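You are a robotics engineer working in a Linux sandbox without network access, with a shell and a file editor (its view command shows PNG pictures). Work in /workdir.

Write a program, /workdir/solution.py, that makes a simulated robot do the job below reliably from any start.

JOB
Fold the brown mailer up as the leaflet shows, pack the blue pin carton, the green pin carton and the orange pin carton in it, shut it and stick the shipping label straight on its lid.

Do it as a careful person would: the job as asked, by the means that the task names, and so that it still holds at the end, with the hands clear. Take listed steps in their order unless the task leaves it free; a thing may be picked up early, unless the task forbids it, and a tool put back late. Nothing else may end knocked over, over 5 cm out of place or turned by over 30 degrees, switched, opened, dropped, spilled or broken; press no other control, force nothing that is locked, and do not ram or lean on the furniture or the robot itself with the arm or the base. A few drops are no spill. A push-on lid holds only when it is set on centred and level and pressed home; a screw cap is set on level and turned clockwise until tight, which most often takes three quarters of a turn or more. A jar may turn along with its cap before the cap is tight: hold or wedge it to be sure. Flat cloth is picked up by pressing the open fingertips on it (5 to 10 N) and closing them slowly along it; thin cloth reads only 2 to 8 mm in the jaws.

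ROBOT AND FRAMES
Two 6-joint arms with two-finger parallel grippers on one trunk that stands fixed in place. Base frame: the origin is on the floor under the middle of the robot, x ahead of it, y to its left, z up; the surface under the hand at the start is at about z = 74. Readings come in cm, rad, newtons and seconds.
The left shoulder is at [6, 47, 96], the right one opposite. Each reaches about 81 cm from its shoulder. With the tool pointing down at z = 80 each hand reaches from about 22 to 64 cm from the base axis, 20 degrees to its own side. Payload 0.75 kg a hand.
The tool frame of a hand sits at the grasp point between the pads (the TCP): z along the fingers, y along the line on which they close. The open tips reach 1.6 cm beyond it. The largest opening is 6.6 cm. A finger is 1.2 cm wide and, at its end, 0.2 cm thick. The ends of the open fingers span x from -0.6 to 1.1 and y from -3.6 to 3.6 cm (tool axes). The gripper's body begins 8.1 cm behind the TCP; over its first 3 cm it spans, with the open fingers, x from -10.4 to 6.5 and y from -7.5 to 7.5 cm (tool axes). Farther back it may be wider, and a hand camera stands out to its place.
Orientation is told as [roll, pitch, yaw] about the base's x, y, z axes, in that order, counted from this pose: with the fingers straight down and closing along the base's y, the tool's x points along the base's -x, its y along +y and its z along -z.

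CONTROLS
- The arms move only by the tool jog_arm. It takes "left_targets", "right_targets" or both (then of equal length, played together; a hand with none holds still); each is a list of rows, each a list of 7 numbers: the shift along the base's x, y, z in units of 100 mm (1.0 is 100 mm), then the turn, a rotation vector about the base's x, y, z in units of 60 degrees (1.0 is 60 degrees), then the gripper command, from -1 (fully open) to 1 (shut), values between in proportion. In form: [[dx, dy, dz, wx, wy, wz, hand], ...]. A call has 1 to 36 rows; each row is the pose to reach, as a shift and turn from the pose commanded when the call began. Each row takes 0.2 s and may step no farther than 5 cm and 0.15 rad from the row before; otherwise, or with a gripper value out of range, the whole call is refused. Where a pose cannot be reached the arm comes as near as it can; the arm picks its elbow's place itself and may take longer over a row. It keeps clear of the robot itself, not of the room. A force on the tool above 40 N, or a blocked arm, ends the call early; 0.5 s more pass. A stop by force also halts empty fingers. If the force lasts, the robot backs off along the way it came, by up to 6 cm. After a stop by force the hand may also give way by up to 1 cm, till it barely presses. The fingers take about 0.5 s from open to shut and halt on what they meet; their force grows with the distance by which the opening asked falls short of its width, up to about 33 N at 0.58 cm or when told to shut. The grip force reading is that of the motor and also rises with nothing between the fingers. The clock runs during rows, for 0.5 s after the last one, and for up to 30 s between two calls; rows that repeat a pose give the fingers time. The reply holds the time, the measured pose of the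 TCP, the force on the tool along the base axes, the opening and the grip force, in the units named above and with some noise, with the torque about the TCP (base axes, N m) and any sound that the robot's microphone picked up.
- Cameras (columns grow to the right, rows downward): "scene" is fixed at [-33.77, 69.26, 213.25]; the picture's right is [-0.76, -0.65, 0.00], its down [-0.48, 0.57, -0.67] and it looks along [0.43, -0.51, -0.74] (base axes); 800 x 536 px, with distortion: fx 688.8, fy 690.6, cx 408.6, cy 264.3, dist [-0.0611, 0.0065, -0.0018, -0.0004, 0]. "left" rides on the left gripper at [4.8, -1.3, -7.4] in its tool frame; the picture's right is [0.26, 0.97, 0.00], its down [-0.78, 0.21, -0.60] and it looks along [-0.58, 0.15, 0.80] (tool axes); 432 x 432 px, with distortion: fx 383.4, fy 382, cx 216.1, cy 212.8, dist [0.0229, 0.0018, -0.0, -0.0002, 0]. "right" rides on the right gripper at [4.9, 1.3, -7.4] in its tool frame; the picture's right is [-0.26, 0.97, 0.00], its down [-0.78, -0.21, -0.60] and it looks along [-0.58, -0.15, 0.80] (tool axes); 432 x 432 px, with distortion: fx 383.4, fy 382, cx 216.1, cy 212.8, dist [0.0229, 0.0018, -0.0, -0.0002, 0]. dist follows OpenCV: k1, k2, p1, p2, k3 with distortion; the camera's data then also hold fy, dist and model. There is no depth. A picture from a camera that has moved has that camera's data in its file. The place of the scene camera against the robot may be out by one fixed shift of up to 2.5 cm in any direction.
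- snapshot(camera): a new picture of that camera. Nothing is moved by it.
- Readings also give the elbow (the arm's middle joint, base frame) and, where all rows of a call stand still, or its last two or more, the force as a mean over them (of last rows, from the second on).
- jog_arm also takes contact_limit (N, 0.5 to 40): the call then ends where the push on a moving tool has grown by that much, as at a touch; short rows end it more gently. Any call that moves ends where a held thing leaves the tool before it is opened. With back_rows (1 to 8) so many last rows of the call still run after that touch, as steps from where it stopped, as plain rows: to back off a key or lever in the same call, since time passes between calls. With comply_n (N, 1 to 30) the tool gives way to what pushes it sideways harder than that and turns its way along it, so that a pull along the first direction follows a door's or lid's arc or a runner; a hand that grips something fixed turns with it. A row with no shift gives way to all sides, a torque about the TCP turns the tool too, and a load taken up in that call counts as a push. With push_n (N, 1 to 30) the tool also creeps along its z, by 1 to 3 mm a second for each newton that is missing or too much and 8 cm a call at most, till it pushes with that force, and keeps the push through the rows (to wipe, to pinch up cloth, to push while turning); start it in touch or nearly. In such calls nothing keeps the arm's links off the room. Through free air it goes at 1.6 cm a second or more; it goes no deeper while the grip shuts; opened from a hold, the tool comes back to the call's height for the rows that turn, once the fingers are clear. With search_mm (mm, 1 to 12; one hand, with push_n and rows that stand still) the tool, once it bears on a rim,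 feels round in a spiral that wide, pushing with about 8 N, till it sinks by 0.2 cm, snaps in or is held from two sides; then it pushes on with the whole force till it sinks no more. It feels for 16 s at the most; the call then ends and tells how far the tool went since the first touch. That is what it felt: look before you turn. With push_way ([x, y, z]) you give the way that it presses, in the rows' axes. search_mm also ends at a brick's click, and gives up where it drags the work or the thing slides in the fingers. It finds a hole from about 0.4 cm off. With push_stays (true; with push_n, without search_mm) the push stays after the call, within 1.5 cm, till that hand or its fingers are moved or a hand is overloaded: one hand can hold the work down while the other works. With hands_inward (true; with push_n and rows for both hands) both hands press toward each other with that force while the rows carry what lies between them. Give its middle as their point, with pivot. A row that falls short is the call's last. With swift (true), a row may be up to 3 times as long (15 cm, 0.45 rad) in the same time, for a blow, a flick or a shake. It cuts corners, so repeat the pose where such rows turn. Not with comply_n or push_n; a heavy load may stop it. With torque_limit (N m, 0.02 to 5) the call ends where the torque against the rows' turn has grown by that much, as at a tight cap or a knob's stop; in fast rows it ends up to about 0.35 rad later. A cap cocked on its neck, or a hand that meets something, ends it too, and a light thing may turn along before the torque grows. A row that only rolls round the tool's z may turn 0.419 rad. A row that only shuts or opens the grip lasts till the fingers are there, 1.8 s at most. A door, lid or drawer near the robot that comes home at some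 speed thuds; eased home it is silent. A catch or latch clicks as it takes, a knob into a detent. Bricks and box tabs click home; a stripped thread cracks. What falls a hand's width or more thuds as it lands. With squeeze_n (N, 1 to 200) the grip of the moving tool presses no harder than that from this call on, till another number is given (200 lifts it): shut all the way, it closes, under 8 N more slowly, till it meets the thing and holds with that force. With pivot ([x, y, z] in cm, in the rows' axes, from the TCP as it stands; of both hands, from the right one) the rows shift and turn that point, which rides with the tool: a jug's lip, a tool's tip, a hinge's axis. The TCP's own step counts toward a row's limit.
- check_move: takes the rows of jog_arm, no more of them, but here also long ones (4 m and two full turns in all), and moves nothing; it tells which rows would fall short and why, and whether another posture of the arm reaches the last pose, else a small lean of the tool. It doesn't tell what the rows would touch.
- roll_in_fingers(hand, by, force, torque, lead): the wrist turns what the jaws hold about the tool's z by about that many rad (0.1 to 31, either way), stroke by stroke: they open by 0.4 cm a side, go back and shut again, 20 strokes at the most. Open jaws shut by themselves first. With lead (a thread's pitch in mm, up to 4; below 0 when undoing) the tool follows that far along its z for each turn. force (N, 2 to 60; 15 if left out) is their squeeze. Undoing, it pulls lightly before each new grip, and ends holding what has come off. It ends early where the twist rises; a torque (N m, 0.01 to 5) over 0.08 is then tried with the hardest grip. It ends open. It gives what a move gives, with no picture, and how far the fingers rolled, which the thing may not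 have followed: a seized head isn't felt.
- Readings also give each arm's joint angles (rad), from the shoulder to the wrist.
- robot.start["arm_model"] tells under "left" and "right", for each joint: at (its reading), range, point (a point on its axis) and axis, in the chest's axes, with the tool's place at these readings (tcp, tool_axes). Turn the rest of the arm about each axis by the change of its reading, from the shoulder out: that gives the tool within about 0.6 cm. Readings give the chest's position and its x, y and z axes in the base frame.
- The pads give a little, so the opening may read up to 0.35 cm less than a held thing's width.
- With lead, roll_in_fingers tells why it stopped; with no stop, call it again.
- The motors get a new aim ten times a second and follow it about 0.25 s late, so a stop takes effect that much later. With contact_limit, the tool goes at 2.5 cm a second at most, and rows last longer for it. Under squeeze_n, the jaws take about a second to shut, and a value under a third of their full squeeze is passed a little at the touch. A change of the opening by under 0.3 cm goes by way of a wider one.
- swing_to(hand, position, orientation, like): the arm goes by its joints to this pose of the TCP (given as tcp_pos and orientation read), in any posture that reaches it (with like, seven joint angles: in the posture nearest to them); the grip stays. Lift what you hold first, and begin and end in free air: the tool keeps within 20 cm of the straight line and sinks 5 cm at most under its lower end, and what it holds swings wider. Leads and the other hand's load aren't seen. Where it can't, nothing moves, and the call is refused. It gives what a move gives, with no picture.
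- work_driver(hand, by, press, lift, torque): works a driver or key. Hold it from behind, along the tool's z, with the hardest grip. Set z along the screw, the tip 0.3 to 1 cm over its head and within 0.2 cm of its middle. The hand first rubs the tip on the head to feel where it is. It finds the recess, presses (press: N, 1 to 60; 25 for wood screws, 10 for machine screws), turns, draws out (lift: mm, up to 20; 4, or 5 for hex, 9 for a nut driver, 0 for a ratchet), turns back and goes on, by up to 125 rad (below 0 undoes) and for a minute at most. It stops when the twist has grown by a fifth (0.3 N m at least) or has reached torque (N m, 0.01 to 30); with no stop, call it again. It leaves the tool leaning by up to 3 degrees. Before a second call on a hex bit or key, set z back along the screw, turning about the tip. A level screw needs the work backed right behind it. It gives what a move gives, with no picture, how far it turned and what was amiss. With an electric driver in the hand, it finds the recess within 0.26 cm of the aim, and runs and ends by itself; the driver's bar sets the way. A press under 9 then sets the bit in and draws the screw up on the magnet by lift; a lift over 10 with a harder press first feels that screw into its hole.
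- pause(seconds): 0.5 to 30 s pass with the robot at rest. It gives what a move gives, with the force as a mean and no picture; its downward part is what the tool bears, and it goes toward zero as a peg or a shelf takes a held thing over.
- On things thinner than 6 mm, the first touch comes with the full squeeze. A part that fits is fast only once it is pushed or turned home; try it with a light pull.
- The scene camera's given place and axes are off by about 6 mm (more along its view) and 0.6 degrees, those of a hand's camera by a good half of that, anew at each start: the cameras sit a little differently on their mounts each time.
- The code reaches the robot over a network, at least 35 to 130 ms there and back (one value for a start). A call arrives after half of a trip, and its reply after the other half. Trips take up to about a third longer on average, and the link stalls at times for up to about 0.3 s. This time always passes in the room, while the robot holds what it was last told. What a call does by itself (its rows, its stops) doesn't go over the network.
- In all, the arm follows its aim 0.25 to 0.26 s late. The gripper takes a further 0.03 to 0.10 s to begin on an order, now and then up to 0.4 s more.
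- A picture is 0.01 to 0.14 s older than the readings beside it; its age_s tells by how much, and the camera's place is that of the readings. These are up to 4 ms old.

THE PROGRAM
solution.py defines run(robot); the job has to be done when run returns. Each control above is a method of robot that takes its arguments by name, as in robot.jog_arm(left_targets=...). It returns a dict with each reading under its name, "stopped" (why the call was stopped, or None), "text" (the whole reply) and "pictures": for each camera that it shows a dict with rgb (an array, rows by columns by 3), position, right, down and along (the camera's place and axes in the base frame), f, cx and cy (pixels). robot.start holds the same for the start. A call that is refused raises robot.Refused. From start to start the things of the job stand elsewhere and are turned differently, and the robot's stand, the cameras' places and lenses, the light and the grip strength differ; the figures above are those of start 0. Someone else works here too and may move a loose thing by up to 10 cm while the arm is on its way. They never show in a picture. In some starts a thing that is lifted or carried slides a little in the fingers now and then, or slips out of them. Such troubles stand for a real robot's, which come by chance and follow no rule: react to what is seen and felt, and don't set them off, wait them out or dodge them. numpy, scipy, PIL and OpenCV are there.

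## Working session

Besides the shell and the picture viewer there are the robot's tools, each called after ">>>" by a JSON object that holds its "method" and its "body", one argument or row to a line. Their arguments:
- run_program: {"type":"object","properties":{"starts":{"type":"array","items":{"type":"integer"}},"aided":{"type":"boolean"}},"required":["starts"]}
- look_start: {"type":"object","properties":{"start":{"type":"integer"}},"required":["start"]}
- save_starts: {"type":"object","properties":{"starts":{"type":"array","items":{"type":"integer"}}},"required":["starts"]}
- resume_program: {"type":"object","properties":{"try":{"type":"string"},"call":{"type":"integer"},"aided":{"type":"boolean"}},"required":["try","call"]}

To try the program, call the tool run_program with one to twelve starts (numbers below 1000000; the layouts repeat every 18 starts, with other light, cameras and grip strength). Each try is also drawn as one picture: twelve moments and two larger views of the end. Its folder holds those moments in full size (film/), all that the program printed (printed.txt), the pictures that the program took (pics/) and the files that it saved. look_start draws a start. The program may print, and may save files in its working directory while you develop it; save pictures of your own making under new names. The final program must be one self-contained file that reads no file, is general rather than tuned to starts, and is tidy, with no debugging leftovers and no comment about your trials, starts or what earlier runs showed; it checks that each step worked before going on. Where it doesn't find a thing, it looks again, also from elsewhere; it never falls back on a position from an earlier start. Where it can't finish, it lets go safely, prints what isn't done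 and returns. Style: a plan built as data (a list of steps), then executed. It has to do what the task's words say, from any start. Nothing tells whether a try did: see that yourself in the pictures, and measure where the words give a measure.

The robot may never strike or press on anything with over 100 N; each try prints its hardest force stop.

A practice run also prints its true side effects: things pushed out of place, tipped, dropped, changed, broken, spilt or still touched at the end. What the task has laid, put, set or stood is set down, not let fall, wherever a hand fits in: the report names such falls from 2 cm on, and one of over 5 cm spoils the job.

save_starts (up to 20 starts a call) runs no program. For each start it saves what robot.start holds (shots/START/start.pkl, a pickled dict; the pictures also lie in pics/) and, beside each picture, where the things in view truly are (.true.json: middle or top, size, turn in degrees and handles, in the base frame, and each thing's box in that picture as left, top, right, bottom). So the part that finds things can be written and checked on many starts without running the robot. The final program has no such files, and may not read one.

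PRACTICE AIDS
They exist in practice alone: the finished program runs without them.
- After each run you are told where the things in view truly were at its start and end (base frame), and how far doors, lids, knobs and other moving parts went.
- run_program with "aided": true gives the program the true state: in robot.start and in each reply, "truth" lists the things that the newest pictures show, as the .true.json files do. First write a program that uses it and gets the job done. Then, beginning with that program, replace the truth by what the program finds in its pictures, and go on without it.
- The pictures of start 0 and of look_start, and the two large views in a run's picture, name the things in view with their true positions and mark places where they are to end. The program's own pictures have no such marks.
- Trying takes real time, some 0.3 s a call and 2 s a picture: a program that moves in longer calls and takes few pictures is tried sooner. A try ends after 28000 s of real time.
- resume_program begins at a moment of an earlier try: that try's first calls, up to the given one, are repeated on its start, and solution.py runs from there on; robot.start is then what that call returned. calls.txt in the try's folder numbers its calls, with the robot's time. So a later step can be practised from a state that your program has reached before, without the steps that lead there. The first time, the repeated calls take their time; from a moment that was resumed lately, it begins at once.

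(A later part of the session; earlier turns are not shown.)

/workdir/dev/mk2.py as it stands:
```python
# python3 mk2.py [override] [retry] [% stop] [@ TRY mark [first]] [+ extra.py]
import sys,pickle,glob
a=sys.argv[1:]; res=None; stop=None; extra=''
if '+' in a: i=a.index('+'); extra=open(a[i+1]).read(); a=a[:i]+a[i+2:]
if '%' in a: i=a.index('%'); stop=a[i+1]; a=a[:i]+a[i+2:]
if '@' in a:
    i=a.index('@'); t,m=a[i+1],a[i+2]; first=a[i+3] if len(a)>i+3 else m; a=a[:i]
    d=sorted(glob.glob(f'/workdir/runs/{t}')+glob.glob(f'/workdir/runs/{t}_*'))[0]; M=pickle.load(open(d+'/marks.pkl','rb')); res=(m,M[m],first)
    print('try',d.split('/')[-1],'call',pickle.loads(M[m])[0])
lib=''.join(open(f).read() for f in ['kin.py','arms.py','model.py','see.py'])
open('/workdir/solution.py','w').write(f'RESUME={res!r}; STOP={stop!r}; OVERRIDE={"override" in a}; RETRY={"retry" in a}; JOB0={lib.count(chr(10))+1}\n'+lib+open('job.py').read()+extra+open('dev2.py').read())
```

```bash
cd /workdir/dev; ls -la; wc -l kin.py arms.py model.py see.py job.py dev2.py mk2.py dry2.py; cat job.py
```

```text
total 476
drwxr-xr-x 2 agent agent  4096 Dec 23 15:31 .
drwxr-xr-x 7 agent agent  4096 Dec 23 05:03 ..
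-rw-r--r-- 1 agent agent   239 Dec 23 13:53 a.txt
-rw-r--r-- 1 agent agent  8913 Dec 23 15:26 arms.py
-rw-r--r-- 1 agent agent  7747 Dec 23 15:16 arms_old.py
-rw-r--r-- 1 agent agent   254 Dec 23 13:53 b.txt
-rw-r--r-- 1 agent agent  1195 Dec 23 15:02 c1.py
-rw-r--r-- 1 agent agent   972 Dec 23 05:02 cam0.py
-rw-r--r-- 1 agent agent   235 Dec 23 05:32 chk.py
-rw-r--r-- 1 agent agent  4248 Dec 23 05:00 core0.py
-rw-r--r-- 1 agent agent  6517 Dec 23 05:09 core1.py
-rw-r--r-- 1 agent agent  7267 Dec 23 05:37 core2.py
-rw-r--r-- 1 agent agent  5604 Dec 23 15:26 dev2.py
-rw-r--r-- 1 agent agent  3733 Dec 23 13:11 devrun.py
-rw-r--r-- 1 agent agent  4157 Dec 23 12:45 dry.py
-rw-r--r-- 1 agent agent  6311 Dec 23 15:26 dry2.py
-rw-r--r-- 1 agent agent  3402 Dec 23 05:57 dz.py
-rw-r--r-- 1 agent agent  1947 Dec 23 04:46 e1.py
-rw-r--r-- 1 agent agent   483 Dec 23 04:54 e2.py
-rw-r--r-- 1 agent agent   886 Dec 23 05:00 e3.py
-rw-r--r-- 1 agent agent  1847 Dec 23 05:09 e4.py
-rw-r--r-- 1 agent agent  1979 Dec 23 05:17 e5.py
-rw-r--r-- 1 agent agent  1131 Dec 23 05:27 e6.py
-rw-r--r-- 1 agent agent   673 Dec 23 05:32 e7.py
-rw-r--r-- 1 agent agent  1212 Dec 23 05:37 e8.py
-rw-r--r-- 1 agent agent 14169 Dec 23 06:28 fold1.py
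-rw-r--r-- 1 agent agent 16865 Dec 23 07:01 fold2.py
-rw-r--r-- 1 agent agent  1151 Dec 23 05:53 grid.py
-rw-r--r-- 1 agent agent 40085 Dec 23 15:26 job.py
-rw-r--r-- 1 agent agent  2928 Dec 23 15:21 kin.py
-rw-r--r-- 1 agent agent  1434 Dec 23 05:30 kp.py
-rw-r--r-- 1 agent agent  1771 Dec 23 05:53 lay.py
-rw-r--r-- 1 agent agent   526 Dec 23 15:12 lay2.py
-rw-r--r-- 1 agent agent   546 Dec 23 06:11 mk.py
-rw-r--r-- 1 agent agent   868 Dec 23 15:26 mk2.py
-rw-r--r-- 1 agent agent  2075 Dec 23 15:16 model.py
-rw-r--r-- 1 agent agent  2071 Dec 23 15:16 model_old.py
-rw-r--r-- 1 agent agent   486 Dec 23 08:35 o1.py
-rw-r--r-- 1 agent agent   628 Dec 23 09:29 o2.py
-rw-r--r-- 1 agent agent  2533 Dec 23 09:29 o3.py
-rw-r--r-- 1 agent agent  1003 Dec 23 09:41 o4.py
-rw-r--r-- 1 agent agent  1940 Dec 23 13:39 o5.py
-rw-r--r-- 1 agent agent  2464 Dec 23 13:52 o6.py
-rw-r--r-- 1 agent agent  1484 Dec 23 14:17 o7.py
-rw-r--r-- 1 agent agent  2862 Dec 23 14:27 o8.py
-rw-r--r-- 1 agent agent  4373 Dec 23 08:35 opt.py
-rw-r--r-- 1 agent agent  3563 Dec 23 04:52 outline.py
-rw-r--r-- 1 agent agent  1793 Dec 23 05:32 p1.py
-rw-r--r-- 1 agent agent  1202 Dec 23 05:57 s1.py
-rw-r--r-- 1 agent agent   917 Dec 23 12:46 s2.out
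-rw-r--r-- 1 agent agent  1478 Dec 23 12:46 s2.py
-rw-r--r-- 1 agent agent  1902 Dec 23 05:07 sag.py
-rw-r--r-- 1 agent agent 20048 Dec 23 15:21 see.py
-rw-r--r-- 1 agent agent 14026 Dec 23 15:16 see_old.py
-rw-r--r-- 1 agent agent  1737 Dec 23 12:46 srch.py
-rw-r--r-- 1 agent agent   906 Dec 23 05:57 t1.py
-rw-r--r-- 1 agent agent   959 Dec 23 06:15 t2.py
-rw-r--r-- 1 agent agent   616 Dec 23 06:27 tab.py
-rw-r--r-- 1 agent agent  1156 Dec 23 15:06 v1.py
-rw-r--r-- 1 agent agent  1192 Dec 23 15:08 v2.py
-rw-r--r-- 1 agent agent   331 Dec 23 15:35 v3.py
-rw-r--r-- 1 agent agent   922 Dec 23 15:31 vb.py
-rw-r--r-- 1 agent agent  1631 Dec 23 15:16 vlib.py
-rw-r--r-- 1 agent agent  7255 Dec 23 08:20 x1.py
-rw-r--r-- 1 agent agent  1005 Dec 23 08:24 x2.py
-rw-r--r-- 1 agent agent  1607 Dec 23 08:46 x3.py
-rw-r--r-- 1 agent agent 19915 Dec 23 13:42 x4.py
-rw-r--r-- 1 agent agent 14108 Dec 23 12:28 x4_cf.py
-rw-r--r-- 1 agent agent 13524 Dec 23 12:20 x4_old.py
-rw-r--r-- 1 agent agent  1067 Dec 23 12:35 x5.py
-rw-r--r-- 1 agent agent  1149 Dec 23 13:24 x6.py
-rw-r--r-- 1 agent agent  6079 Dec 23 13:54 x7.py
-rw-r--r-- 1 agent agent  2851 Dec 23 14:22 x8.py
-rw-r--r-- 1 agent agent   489 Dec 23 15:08 x9.py
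  113 kin.py
  197 arms.py
   37 model.py
  339 see.py
  784 job.py
   79 dev2.py
   11 mk2.py
   96 dry2.py
 1656 total


CARTON, LABEL, FEEDER_TOP = (15.6, 3.0, 1.6), (11.4, 7.6, 0.0), 81.5
COLOURS = ('blue', 'green', 'orange')
FLAP = 64

# Camera places, laid out for the left hand: eye, point looked at, and the azimuth of the picture's downward direction.
SURVEY = (((25, 56, 112), (36, 53, 74), 0), ((27, 44, 114), (41, 42, 74), 10), ((26, 26, 114), (42, 27, 74), 10), ((18, 15, 99), (42, 6, 74), -13),
          ((32, 15, 101), (42, 6, 74), -150), ((48, 14, 106), (33, 5, 74), -152), ((38, 20, 99), (33, 1, 74), -25),
          ((38, 35, 103), (37, 2, 74), 132), ((49, 9, 98), (32, 4, 74), 114))
SIGHTS = {'blank': (((-4, 19, 30), (7, 8, 0), -35), ((-7, 24, 26), (5, 4, 0), -55)),
          'tray': (((-9, 24, 24), (0, 6, 4), -65), ((-14, 18, 27), (0, 6, 4), -40)),
          'lid': (((-13, 26, 24), (3, 4, 8), -55), ((-6, 30, 26), (2, 4, 8), -75)),
          'box': (((-5, 17, 28), (0, 1, 6), -70), ((-10, 14, 28), (0, 1, 6), -50))}


class Job:
    """The robot and what is known of the things: the mailer's pose and creases, the cartons' poses and the label's."""

    def __init__(self, robot):
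        self.robot, self.arms = robot, Arms(robot)
        self.cameras = {h: Camera(h, robot.start) for h in HANDS}
        self.tray, self.folds, self.lane, self.holder = None, {}, 0.0, None
        self.cartons, self.packed, self.label, self.table = {}, [], None, None

    def aimed(self, point, R, spot=TIP):
        return self.tray @ tip(point, R, spot)

    def toward(self, vector):
        return self.tray[:3, :3] @ vector

    def on_panel(self, name, folds):
        return self.tray @ panel_frames({**self.folds, **folds})[name]

    def view(self, hand, eye, target, down):
        z = unit(np.subtract(target, eye))
        x = unit(np.cross([cos(down), sin(down), 0], z))
        return mirror(hand, pose(eye, np.c_[x, np.cross(z, x), z]) @ inv(self.cameras['left'].mount))

    def snapshot(self, hand):
        return Picture(self.cameras[hand], self.robot.snapshot(camera=hand)['pictures'][hand])

    def photograph(self, **views):
        self.arms.go(free=True, hold=1, **{h: way(T, ZERO, 6.6) for h, T in views.items()})
        return [self.snapshot(h) for h in views]

    def sight(self, hand, eye, target, down):
        """A view of the mailer, moved toward the hand's shoulder as far as the arm needs it."""
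        for back in range(0, 21, 4):
            T = self.tray @ self.view(hand, np.add(eye, back * rz(-np.radians(SIDE[hand] * heading(self.tray))) @ [-0.6, 0.8, 0]), target, down)
            if roomy(hand, T):
                break
        return T

    def look(self, hands, sight='tray', expected=None):
        """Finds the mailer anew with these hands' cameras; expected gives the creases that have just been worked."""
        expected, pictures = expected or {}, []
        for view in SIGHTS[sight]:
            pictures += self.photograph(**{h: self.sight(h, *view) for h in hands})
            if self.locate(pictures, expected):
                return
        self.tray = search_mailer(pictures, {**self.folds, **expected}, self.tray[:3, 3], 13, heading(self.tray) + np.arange(-36, 37, 4))
        if not self.locate(pictures, expected):
            raise Trouble('the mailer does not look as it should')

    def locate(self, pictures, expected):
        hoped = {**self.folds, **expected}
        loose = {name: 10 if name in expected else 5 if abs(hoped.get(name, 0)) > 5 else 1.5 for name in NAMES}
        fits = [fit_mailer(pictures, self.tray, hoped, loose)]
        if fits[0].flaw > 0.02:
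            fits += [fit_mailer(pictures, self.tray, {**hoped, name: self.folds.get(name, 0)}, loose) for name in expected]
        fit = min(fits, key=lambda f: f.flaw)
        if fit.flaw > 0.06 or fit.matched < 30:
            return False
        self.tray, self.folds = level(*fit.tray[:2, 3], TABLE, heading(fit.tray)), fit.folds
        return True

    def require(self, crease, low, high=180):
        if not low <= self.folds[crease] <= high:
            raise Trouble(f'the {crease} crease stands at {self.folds[crease]:.0f} degrees')

    def require_card(self, *hands):
        for hand in hands:
            if not 0.1 < self.arms.opening(hand) < 0.7:
                raise Trouble(f'the {hand} hand has missed the card')


def blend(x, table):
    return [np.interp(x, list(table), column) for column in zip(*table.values())]


def aside(hand):
    return pose([30, SIDE[hand] * 25, 95], slant(110, 10, 0, SIDE[hand]))


def press(job, force, width, rise=5.0, **poses):
    arms = job.arms
    arms.go(free=True, **{h: way(shifted(T, rise * UP), ZERO, width) for h, T in poses.items()})
    arms.go(step=2, **{h: shifted(T, 0.6 * UP) for h, T in poses.items()})
    arms.settle(*poses)
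    arms.go(step=0.4, **{h: way(T, -6 * UP) for h, T in poses.items()})
    arms.go(**{h: way(arms.at(h), -force * UP) for h in poses})


def lift_off(job, *hands, rise=8.0):
    job.arms.go(**{h: [way(None, ZERO), shifted(job.arms.aim[h], rise * UP)] for h in hands})


def bear_down(job, hand, force):
    arms = job.arms
    arms.go(step=0.4, **{hand: way(shifted(arms.aim[hand], -0.5 * UP), -8 * UP)})
    arms.go(**{hand: way(arms.at(hand), -force * UP)})
    if abs(force - arms.force(hand)[2]) > 4:
        arms.go(**{hand: way(None, -np.clip(2 * force - arms.force(hand)[2], 5, 33) * UP)})


# ---- Finding things and making room ----

def survey(job):
    """Looks the table over from many postures: finds the things, and the errors of the arms and cameras with them."""
    pictures = [p for view in SURVEY for p in job.photograph(**{h: job.view(h, *view) for h in HANDS})]
    own = {h: [p for p in pictures if p.camera.hand == h] for h in HANDS}
    for hand, camera in job.cameras.items():
        camera.balance(own[hand])
    guess = search_mailer(pictures, {}, (31, -2), 24, range(-46, 47, 4))
    fit = fit_mailer(pictures, guess, {}, dict.fromkeys(NAMES, 0.1), (48, 40, 32, 24, 16, 10, 6, 4, 3, 3), leeway=4, calibrate=True)
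    if fit.share < 0.6 or fit.matched < 400:
        raise Trouble('the flat mailer was not found')
    job.tray, job.folds = level(*fit.tray[:2, 3], TABLE, heading(fit.tray)), fit.folds
    job.arms.offset = {h: camera.error[:6] for h, camera in job.cameras.items()}
    job.arms.aim = {h: job.arms.at(h) for h in HANDS}
    job.table = np.max(mosaic(own['left'], (0, 0), (75, 80), 1.0, TABLE, lambda p: p.kinds['table']), 0) > 0.5
    job.cartons = {c: find_block(own['left'][:3], c, CARTON, (42, 35, TABLE + 0.8), 32) for c in COLOURS}
    job.label = find_block(own['right'][:3], 'label', LABEL, (44, -44, FEEDER_TOP), 24)
    for colour in COLOURS:
        if job.cartons[colour] is None:
            find_carton(job, colour)
    if job.label is None:
        find_label(job)
    feeder = apply(job.label, [[u, v, 0] for u in (-3.4, 8.6) for v in (-5.9, 5.9)])
    job.lane = float(np.clip(feeder[:, 1].max() + 36.3, 1.5, 12))


def seek(job, hand, name, size, known, height):
    """Looks for a carton or the label where it was, and then all over the hand's side of the table."""
    s = SIDE[hand]
    spots = [] if known is None else [(known[0, 3], s * known[1, 3])] * 2
    for i, (x, y) in enumerate(spots + [(x, y) for y in (48, 32, 16, 0) for x in (30, 48)]):
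        views = [job.view(hand, (x - back * cos(down), y - back * sin(down), height + 29), (x, y, height), down)
                 for back in (9, 15, 3, 21) for down in np.array([0, -30, 30, -60, -90]) - 45 * (i == 1)]
        picture = job.photograph(**{hand: next((T for T in views if roomy(hand, T)), aside(hand))})
        T = find_block(picture, name, size, (x, s * y, height), 16)
        if T is not None:
            return T
    raise Trouble(f'the {name}{" carton" * (name != "label")} was not found')


def find_carton(job, colour):
    job.cartons[colour] = seek(job, 'left', colour, CARTON, job.cartons[colour], TABLE + 0.8)


def find_label(job):
    job.label = seek(job, 'right', 'label', LABEL, job.label, FEEDER_TOP)


def carton_holds(leans):
    """The ways to hold a carton by its middle, as tool poses in its own frame, the most upright first."""
    return [level(0, 0, 0, flip) @ tip([0, 0, -0.3], slant(180, lean, 0), np.array([0.3, 0, 1.6])) for lean in leans for flip in (0, 180)]


def handy(T):
    return roomy('left', T) and reachable('left', shifted(T, 9.5 * UP)) and abs(inverse('left', T)[5]) < 2.3


def carton_line(T):
    return apply(T, np.linspace(-6.5, 6.5, 8)[:, None] * U)[:, :2]


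def plan_parking(job):
    """Places for the cartons on bare table, clear of each other and of the room that the folding takes."""
    swept = np.zeros(job.table.shape, np.uint8)
    blank = np.array([[u, v, 0] for u, v in ((-13, 16), (-6, 28), (6, 28), (21, 17), (31, 9), (0, 0))])
    for t in np.linspace(0, 1, 5):
        cv2.fillConvexPoly(swept, np.round(apply(between(job.tray, level(32, job.lane, TABLE), t), blank)[:, 1::-1]).astype(np.int32), 1)
    cv2.fillConvexPoly(swept, np.array([[0, 18], [job.lane + 29, 18], [job.lane + 29, 57], [job.lane + 23, 66], [0, 66]], np.int32), 1)
    room, edge = (cv2.distanceTransform(m.astype(np.uint8), cv2.DIST_L2, 5) for m in (1 - swept, job.table))

    def margin(distances, T):
        return distances[tuple(np.clip(np.round(carton_line(T)).astype(int), 0, np.subtract(room.shape, 1)).T)].min()

    def good(T):
        return margin(room, T) > 2.5 and any(handy(T @ hold) for hold in carton_holds((0, 14, -10)))

    def apart(A, B):
        return np.linalg.norm(carton_line(A)[:, None] - carton_line(B), axis=2).min() > 6.3
    spots = [level(x, y, TABLE + 0.8, yaw) for x in range(24, 58, 2) for y in range(30, 68, 2) for yaw in (0, 30, -30, 90)]
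    spots = [T for T in spots if margin(edge, T) > 3 and good(T)]

    def place(colours, taken):
        if not colours:
            return []
        now = job.cartons[colours[0]]
        nearest = sorted(spots, key=lambda T: gap(T, now)[0] + 5 * abs(sin(heading(T) - heading(now))))
        free = [T for T in nearest if all(apart(T, other) for other in taken + [job.cartons[c] for c in colours[1:]])]
        for T in ([now] if good(now) else []) + free[:6] + free[6::12]:
            rest = place(colours[1:], taken + [T])
            if rest is not None:
                return [(colours[0], T)] * (T is not now) + rest
        return None
    moves = place(sorted(COLOURS, key=lambda c: -job.cartons[c][1, 3]), [])
    if moves is None:
        raise Trouble('there is no room for the cartons')
    return moves


def grasp_carton(job, grip):
    arms = job.arms
    arms.go(free=True, left=way(shifted(grip, 4 * UP), ZERO, 5.5))
    arms.settle('left')
    arms.go(step=2, hold=3, left=[grip, way(None, None, 0.0)])
    require_carton(job)


def require_carton(job):
    if not 1.3 < job.arms.opening('left') < 3.4:
        raise Trouble('the carton is not in the hand')


def make_room(job):
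    """Moves the cartons that lie where the mailer is to be folded."""
    arms = job.arms
    for _ in range(7):
        moves = plan_parking(job)
        if not moves:
            return
< truncated lines 321-582 >
...wall.
CALIPER = {65: (50, 10, 2.3, -2.0), 80: (40, 11, 2.3, -2.0), 95: (26, 15, 2.3, -1.8), 110: (20, 17, 2.5, -1.5),
           130: (15, 22, 3.1, -1.0), 160: (8, 26, 3.1, -0.4), 180: (0, 28, 3.1, 0)}


def caliper(job, hand, bend, width=None, out=0.0, up=0.0, steeper=0.0):
    """The jaws astride the side wall's top, one tip on the outer wall and one on the flap, which is bent in so far."""
    s = SIDE[hand]
    lean, back, depth, u = blend(bend, CALIPER)
    R = rx(-s * np.radians(lean - steeper)) @ ry(-np.radians(back)) @ DOWN
    if width is None:
        width = min((depth * sin(bend) + 0.33 + np.interp(bend, (65, 180), (0, 0.6))) / -cos(bend + lean), 6.6)
    return way(job.aimed([u, s * (11.0 + out), 7.5 - depth + up], R, TIP + [0, s * width / 2, 0]), None, width)


def astride(job, hand, lean, slack=0.0, down=0.0, reach=1.3, up=0.0):
    """The inner pad across the side wall's top edge and the outer fingertip against the wall."""
    s = SIDE[hand]
    R = rx(-s * np.radians(lean)) @ ry(-np.radians(np.interp(lean, (0, 55), (26, 8)))) @ DOWN
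    apart = (0.95 + reach * sin(abs(lean))) / cos(lean)
    T = job.aimed([-0.5, s * 10.0, 7.7 + up], R, TIP - [0, s * (apart + max(slack, 0)) / 2, reach])
    return way(T, job.toward([0, -s * down * lean / 160, -down]), max(apart + slack, 0.0))


def roll_side(job, hand):
    """Rolls the side wall over the ears and squeezes its flap down inside."""
    arms = job.arms
    arms.go(free=True, **{hand: caliper(job, hand, 65, 1, 12.5, 6.5, 10)})
    arms.go(step=2, **{hand: [caliper(job, hand, 65, *k) for k in ((1, 11, 1, 10), (1, 8, -2.0, 4), (3, 5.5, -1.6), (6.6, 3.5, -1.0))]})
    for stage in ((65,), (80, 95), (110, 130), (145, 160)):
        arms.go(step=1.2, **{hand: [caliper(job, hand, bend) for bend in stage]})
    arms.options = {'squeeze_n': 24}
    arms.go(step=1, hold=3, **{hand: [astride(job, hand, 10, 0.6, reach=2.6), astride(job, hand, 10, -2, 4, 2.6)]})
    arms.go(step=0.3, angle=0.05, hold=2, **{hand: [astride(job, hand, 8, -2, 26, 2.8), astride(job, hand, 0, -2, 30, 3.6)]})
    thickness = arms.opening(hand)
    arms.options = {'squeeze_n': 200}
    arms.go(**{hand: [astride(job, hand, 0, -2, 0, 3.6), astride(job, hand, 0, 1.5, 0, 3.6)]})
    job.folds.update({hand + ' outer': 90, hand + ' top': 70, hand + ' inner': 105})
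    if not 0.6 < thickness < 1.6:
        raise Trouble(f'the {hand} wall has not closed')


def bear_on(job, hand, stages):
    """Presses stage by stage, each from where the hand has got to; tells whether the tabs were heard to click."""
    arms, slip = job.arms, np.zeros(3)
    for stage in stages:
        arms.go(step=0.5, angle=0.09, hold=1, **{hand: [way(shifted(T, slip), *rest) for T, *rest in (astride(job, hand, *k) for k in stage)]})
        slip += arms.at(hand)[:3, 3] - arms.aim[hand][:3, 3]
        if 'click' in arms.reply['text']:
            return True
    return False


def lock_side(job, hand):
    """Flattens the side wall's top and pushes the flap down till its tabs click into the base."""
    arms = job.arms
    arms.go(step=1.2, **{hand: [astride(job, hand, 15, 1.5, reach=2.2, up=0.3), astride(job, hand, 40, 1.5, up=1.0),
                                astride(job, hand, 63, 0.6, reach=1.0, up=1.3), astride(job, hand, 63, -0.5, 3, 1.0, 0.8)]})
    locked = bear_on(job, hand, ([(63, -0.5, 12, 1.0, 0.3), (62, 0.3, 30, 1.0)], [(57, 0.3, 33, 1.0)], [(52, 0.2, 33, 1.0)], [(47, 0.1, 32, 1.0)]))
    arms.go(step=1.2, **{hand: [astride(job, hand, 47, 0.8, 0, 1.0, 0.3), astride(job, hand, 20, 1.5, 0, 2.2), astride(job, hand, 3, 1.3, 0, 3.2)]})
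    if not locked:
        arms.options = {'squeeze_n': 24}
        arms.go(hold=4, **{hand: astride(job, hand, 3, -2, 0, 3.2)})
        locked = bear_on(job, hand, [[(lean, -2, down, 3.2)] for lean, down in ((6, 24), (2, 29), (6, 31), (0, 33), (5, 34), (-2, 34), (8, 34))])
    arms.options = {'squeeze_n': 200}
    arms.go(**{hand: [way(None, ZERO), way(None, None, 3.0), way(), astride(job, hand, 0, 2, up=5)]})
    if not locked:
        raise Trouble(f'the {hand} wall has not clicked home')
    job.folds.update({hand + ' top': 80, hand + ' inner': 100})
    job.look([hand])


# ---- Packing ----

def pack_carton(job):
    """Sets the next carton down in the tray, on those that are in it already."""
    arms = job.arms
    colour = min((c for c in COLOURS if c not in job.packed), key=lambda c: job.cartons[c][1, 3])
    job.look(['left'])
    find_carton(job, colour)
    now, rest = job.cartons[colour], CARD + 0.85 + CARTON[2] * len(job.packed)
    holds = [hold for hold in carton_holds((14, 0, -10)) if handy(now @ hold) and gap(now @ hold, level(0, 0, 0, -90) @ carton_holds([0])[0])[1] < 2.4]
    if not holds:
        raise Trouble(f'the {colour} carton is out of reach')
    grip = now @ holds[0]

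    def spot(u, v, z):
        return job.tray @ pose([u, v, z], ry(-np.radians(3))) @ level(0, 0, 0, -90 if holds[0][0, 0] < 0 else 90) @ holds[0]
    grasp_carton(job, grip)
    arms.go(left=[way(shifted(grip, 2.6 * UP), 3 * UP), spot(-4, 26, 3.5), spot(-4, 22, 10.3), spot(-3, 0, 10.3), spot(-0.9, 0, 9.8)])
    require_carton(job)
    arms.settle('left')
    arms.go(step=1.5, left=[spot(-0.7, 0, rest + 0.5), way(spot(-0.7, 0, rest), -2 * UP)])
    arms.go(step=2, left=[way(None, ZERO, 3.6), way(), spot(-0.9, 0, 9), spot(-4, 6, 11)])
    job.packed.append(colour)


# ---- Shutting ----

def fold_tuck(job):
    """Takes the tuck flap, starts the lid's crease with it and then folds it over."""
    arms = job.arms

    def grip(lid, a, back=0.0):
        R = tool([-cos(65), -sin(65), 0], UP)
        return job.on_panel('tuck', {'lid': lid, 'tuck': a}) @ pose(np.array([28.2, 8.0, 0.15]) - back * R[:, 2], R)
    job.look(['left'], 'lid')
    lid, tuck = job.folds['lid'], job.folds['tuck']
    arms.go(free=True, left=[way(shifted(grip(lid, tuck, 7), [-4, 4, 0]), ZERO, 5.0), grip(lid, tuck, 7)])
    arms.go(step=2, hold=2, left=[grip(lid, tuck), way(None, None, 1.5), way(None, None, 0.0)])
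    job.require_card('left')
    arms.go(step=1.5, hold=2, left=[way(grip(b, 0), -5 * UP) for b in (15, 30, 45)])
    arms.go(step=2, left=[grip(b, 0) for b in (25, 5, -8)])
    arms.go(step=1.5, left=[way(grip(-3, a), ZERO) for a in range(20, 121, 20)])
    arms.go(step=2, left=[grip(-3, 95), grip(-3, 72), way(None, None, 4.0), way(), grip(0, 68, 7)])
    job.look(HANDS, 'lid', {'tuck': 54, 'lid': 5})
    job.require('tuck', 35)


def start_wings(job):
    """Pinches both wings of the lid and starts their creases."""
    arms = job.arms

    def grip(hand, a, back=0.0, by=ZERO):
        R = tool([-sin(68), -cos(68), 0], -UP)
        T = job.on_panel(hand + ' wing', {hand + ' wing': a}) @ mirror(hand, pose(np.array([18.8, 14.5, 0.15]) - back * R[:, 2], R))
        return shifted(T, job.toward(np.multiply(by, [1, SIDE[hand], 1])))
    now = {h: job.folds[h + ' wing'] for h in HANDS}
    arms.go(free=True, **{h: [way(grip(h, now[h], 6, [0, 8, 2]), ZERO, 5.0), grip(h, now[h], 1, [0, 5, 1])] for h in HANDS})
    arms.go(step=2, hold=2, **{h: [grip(h, now[h]), way(None, None, 1.5), way(None, None, 0.0)] for h in HANDS})
    job.require_card(*HANDS)
    arms.go(step=1.5, **{h: [grip(h, a) for a in (20, 40, 60)] for h in HANDS})
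    arms.go(step=2, **{h: [grip(h, 35), way(None, None, 4.5), way(), grip(h, 30, 1, [-2, 5, 1])] for h in HANDS})
    job.look(HANDS, 'lid', {h + ' wing': 28 for h in HANDS})
    for hand in HANDS:
        job.require(hand + ' wing', 12)


def guide_wings(job):
    """Holds the wings bent in while tipping the lid forward, till they stand inside the side walls."""
    arms, now = job.arms, job.folds['lid']

    def vee(hand, a, lid, clear=0.0, off=0.15, r=3.3):
        steep, askew = blend(a + lid, {30: (33, 14), 110: (21, 13), 160: (19, 22)})
        R = tool([-sin(steep), -cos(askew) * cos(steep), sin(askew) * cos(steep)], [0, sin(askew), cos(askew)])
        point = np.array([20, 9.7 + r * cos(a) + off * sin(a), 0.15 + r * sin(a) - off * cos(a)])
        width = np.clip((point[2] + clear) / R[2, 1], 0, 6.6)
        return way(job.on_panel('lid', {'lid': lid}) @ mirror(hand, tip(point, R, TIP + [0, width / 2, 0])), None, width)
    arms.go(free=True, **{h: vee(h, -15, now, 3, 0.5, 9) for h in HANDS})
    arms.go(step=1.5, **{h: [vee(h, -5, now, 3, 0.8, 4)] + [vee(h, a, now, c) for a, c in ((30, 2), (65, 1.5), (90, 1), (110, 0.3))] for h in HANDS})
    arms.go(step=1.2, hold=2, **{h: [vee(h, 110, lid) for lid in (12, 25, 38, 52)] for h in HANDS})
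    arms.go(step=1.5, **{h: [vee(h, 95, 42, 1.0), vee(h, 80, 36, 2.5, 3), vee(h, 60, 32, 2.5, 7)] for h in HANDS})
    job.look(HANDS, 'lid', {'lid': 29, **{h + ' wing': 88 for h in HANDS}})
    for hand in HANDS:
        job.require(hand + ' wing', 75)


def shut_lid(job):
    """With one fingertip on the lid and one on the tuck flap, steers the flap in behind the front wall and presses the lid home."""
    arms, now = job.arms, job.folds['lid']

    def spot(name, lid, tuck, u, off):
        return apply(panel_frames({**job.folds, 'lid': lid, 'tuck': tuck})[name], [u, 3.0, -off])

    def vee(lid, tuck, off=0.0, r=3.8):
        A, B = spot('lid', lid, tuck, 20.4, off), spot('tuck', lid, tuck, 23.88 + r, off)
        y = unit(A - B)
        z = turn(-y * np.radians(np.interp(lid + tuck, (100, 180), (38, 0)))) @ np.cross(-y, V)
        return way(job.aimed((A + B) / 2, tool(z * -np.sign(z[2]), y)), None, min(np.linalg.norm(B - A), 6.6))

    def on_lid(lid, off=0.0, force=0.0):
        return way(job.aimed(spot('lid', lid, 0, 22.3, off), ry(-np.radians(12)) @ rz(np.pi / 2) @ DOWN, TIP + [0, 0.5, 0]), -force * UP, 1.0)
    arms.go(free=True, left=way(shifted(vee(now, 64, 0.8)[0], [0, 4, 6]), ZERO, 6.6), right=aside('right'))
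    arms.go(step=1.5, left=[vee(now, 64, 0.8), vee(38, 70), vee(42, 90), vee(46, 122)])
    arms.go(step=1, left=[vee(55, 122), vee(63, 120)])
    arms.go(step=1, left=[vee(68, 105, r=2.0), vee(73, 98, 0.2, 0.2)])
    arms.go(step=0.6, hold=2, left=[on_lid(78), on_lid(90, force=5), on_lid(92, force=16)])
    arms.go(step=1, left=[on_lid(90), on_lid(90, 7)])
    job.look(HANDS, 'box', {'lid': 90, 'tuck': 90})
    job.require('lid', 84)


# ---- Labelling ----

def label_grip(label, azimuth=75, elevation=25, back=0.0):
    """The jaws on the label's near right corner."""
    R = tool([cos(azimuth) * cos(elevation), sin(azimuth) * cos(elevation), -sin(elevation)], UP)
    return label @ tip(np.array([-4.5, -2.2, 0]) - back * R[:, 2] * [1, 1, 0], R)


def take_label(job):
    """Pinches the corner of the label that stands out from the feeder and peels it off."""
    arms = job.arms
    find_label(job)
    label = job.label
    slants = [(75, 25), (80, 25), (80, 32), (80, 40), (85, 45), (70, 45)]
    lean = next((k for k in slants if all(roomy('right', label_grip(label, *k, back)) for back in (0, 4))), slants[-1])
    arms.go(free=True, right=[way(shifted(label_grip(label, *lean, 4), 8 * UP), ZERO, 3.0), label_grip(label, *lean, 4)])
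    arms.settle('right')
    arms.go(step=1.5, hold=2, right=[label_grip(label, *lean), way(None, None, 1.2), way(None, None, 0.0)])
    arms.go(step=0.7, right=[label_grip(label @ pose(by), *lean) for by in ([-1, 0, 3], [-2, 0, 9])])


def lid_middle(job):
    return job.tray @ pose([0.1, 0, 7.5])


def label_on_lid(job):
    """The label's pose against the middle of the lid, as the left camera sees both."""
    pictures = []
    for view in SIGHTS['box']:
        pictures += job.photograph(left=job.sight('left', *view))
        job.locate(pictures, {})
        found = find_block(pictures, 'label', LABEL, lid_middle(job)[:3, 3] + 0.15 * UP, 6)
        if found is not None:
            return inv(lid_middle(job)) @ found
    raise Trouble('the label is not on the lid')


def lay_label(job):
    """Lays the label on the lid, shifts it till it lies straight and in the middle, pins it there and lets go."""
    arms, aim = job.arms, lid_middle(job)
    arms.go(right=[label_grip(level(40, -28, 92)), label_grip(aim @ pose([2.0, 2.2, 8]))])
    arms.settle('right')
    arms.go(step=0.7, right=[label_grip(aim @ pose(by)) for by in ([2.0, 2.2, 6], [1.1, 1.3, 4.5], [0.45, 0.6, 3], [0, 0, 1])])
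    for _ in range(4):
        off = label_on_lid(job)
        if np.linalg.norm(off[:2, 3]) < 0.4 and abs(heading(off)) < 1.5:
            break
        aim = lid_middle(job) @ inv(level(*off[:2, 3], 0, heading(off))) @ inv(lid_middle(job)) @ aim
        arms.go(step=0.5, angle=0.05, right=label_grip(aim @ pose(UP)))
    press(job, 10, 4.0, left=lid_middle(job) @ tip([2.0, 2.0, 0], slant(100, 25, 90)))
    arms.go(step=0.5, right=[way(label_grip(aim @ pose(1.4 * UP)), None, 1.2), way(), label_grip(aim @ pose(1.2 * UP), back=4)])
    arms.go(right=label_grip(aim @ pose(5 * UP), back=10))
    arms.go(free=True, right=aside('right'))
    lift_off(job, 'left', rise=2)


def stick_label(job):
    """Presses the label down all over, from its middle outward."""
    arms = job.arms

    def dab(u, width, up, force=0.0):
        return way(lid_middle(job) @ tip([u, 0, up], slant(180, 8, 0)), -force * UP, width)
    arms.go(free=True, left=dab(0, 2.2, 2))
    for width in (2.2, 6.0):
        arms.go(step=1.2, left=[w for u in (0, -1.6, -3.2, -4.8, 1.6, 3.2, 4.8) for w in (dab(u, width, 1.0), dab(u, width, 0, 9), way(), dab(u, width, 1.0))])
    lift_off(job, 'left')
    off = label_on_lid(job)
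    if abs(heading(off)) > 8:
        raise Trouble('the label is askew')


def stand_clear(job):
    job.arms.go(free=True, **{h: way(aside(h), ZERO, 6.6) for h in HANDS})


# ---- The plan ----

def side_steps(hand):
    return [(fold_ear, hand, 'back'), (fold_ear, hand, 'front'), (raise_side, hand), (square_walls, hand), (roll_side, hand), (lock_side, hand)]


PLAN = [(survey,), (make_room,), (place_blank,), (squeeze_flaps,), (start_back,), (crease_back,), (take_front,),
        (shift_tray, 42, None, 25), *side_steps('right'), (shift_tray, 38, 0, 0), (release_wall,), (take_wall, 'right'),
        (shift_tray, 42, -2, 25), *side_steps('left'), (shift_tray, 37.5, 2.5, 0), (release_wall,),
        (pack_carton,), (pack_carton,), (pack_carton,), (fold_tuck,), (start_wings,), (guide_wings,), (shut_lid,),
        (take_label,), (lay_label,), (stick_label,), (stand_clear,)]


def recover(job):
    """Backs the hands off from what they were doing; one that holds the mailer stays."""
    arms = job.arms
    free = [h for h in HANDS if h != job.holder]
    arms.options = {'squeeze_n': 200}
    arms.go(hold=1, **{h: way(arms.at(h), ZERO, min(arms.opening(h) + 2.5, 6.6)) for h in free})
    arms.go(**{h: shifted(arms.aim[h], 6 * UP - 5 * arms.aim[h][:3, 2]) for h in free})


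def carry_out(job, action, *args):
    for _ in range(3):
        try:
            action(job, *args)
            return True
        except (Trouble, job.robot.Refused) as trouble:
            print(f'{action.__name__}: {trouble}')
            recover(job)
    return False
```

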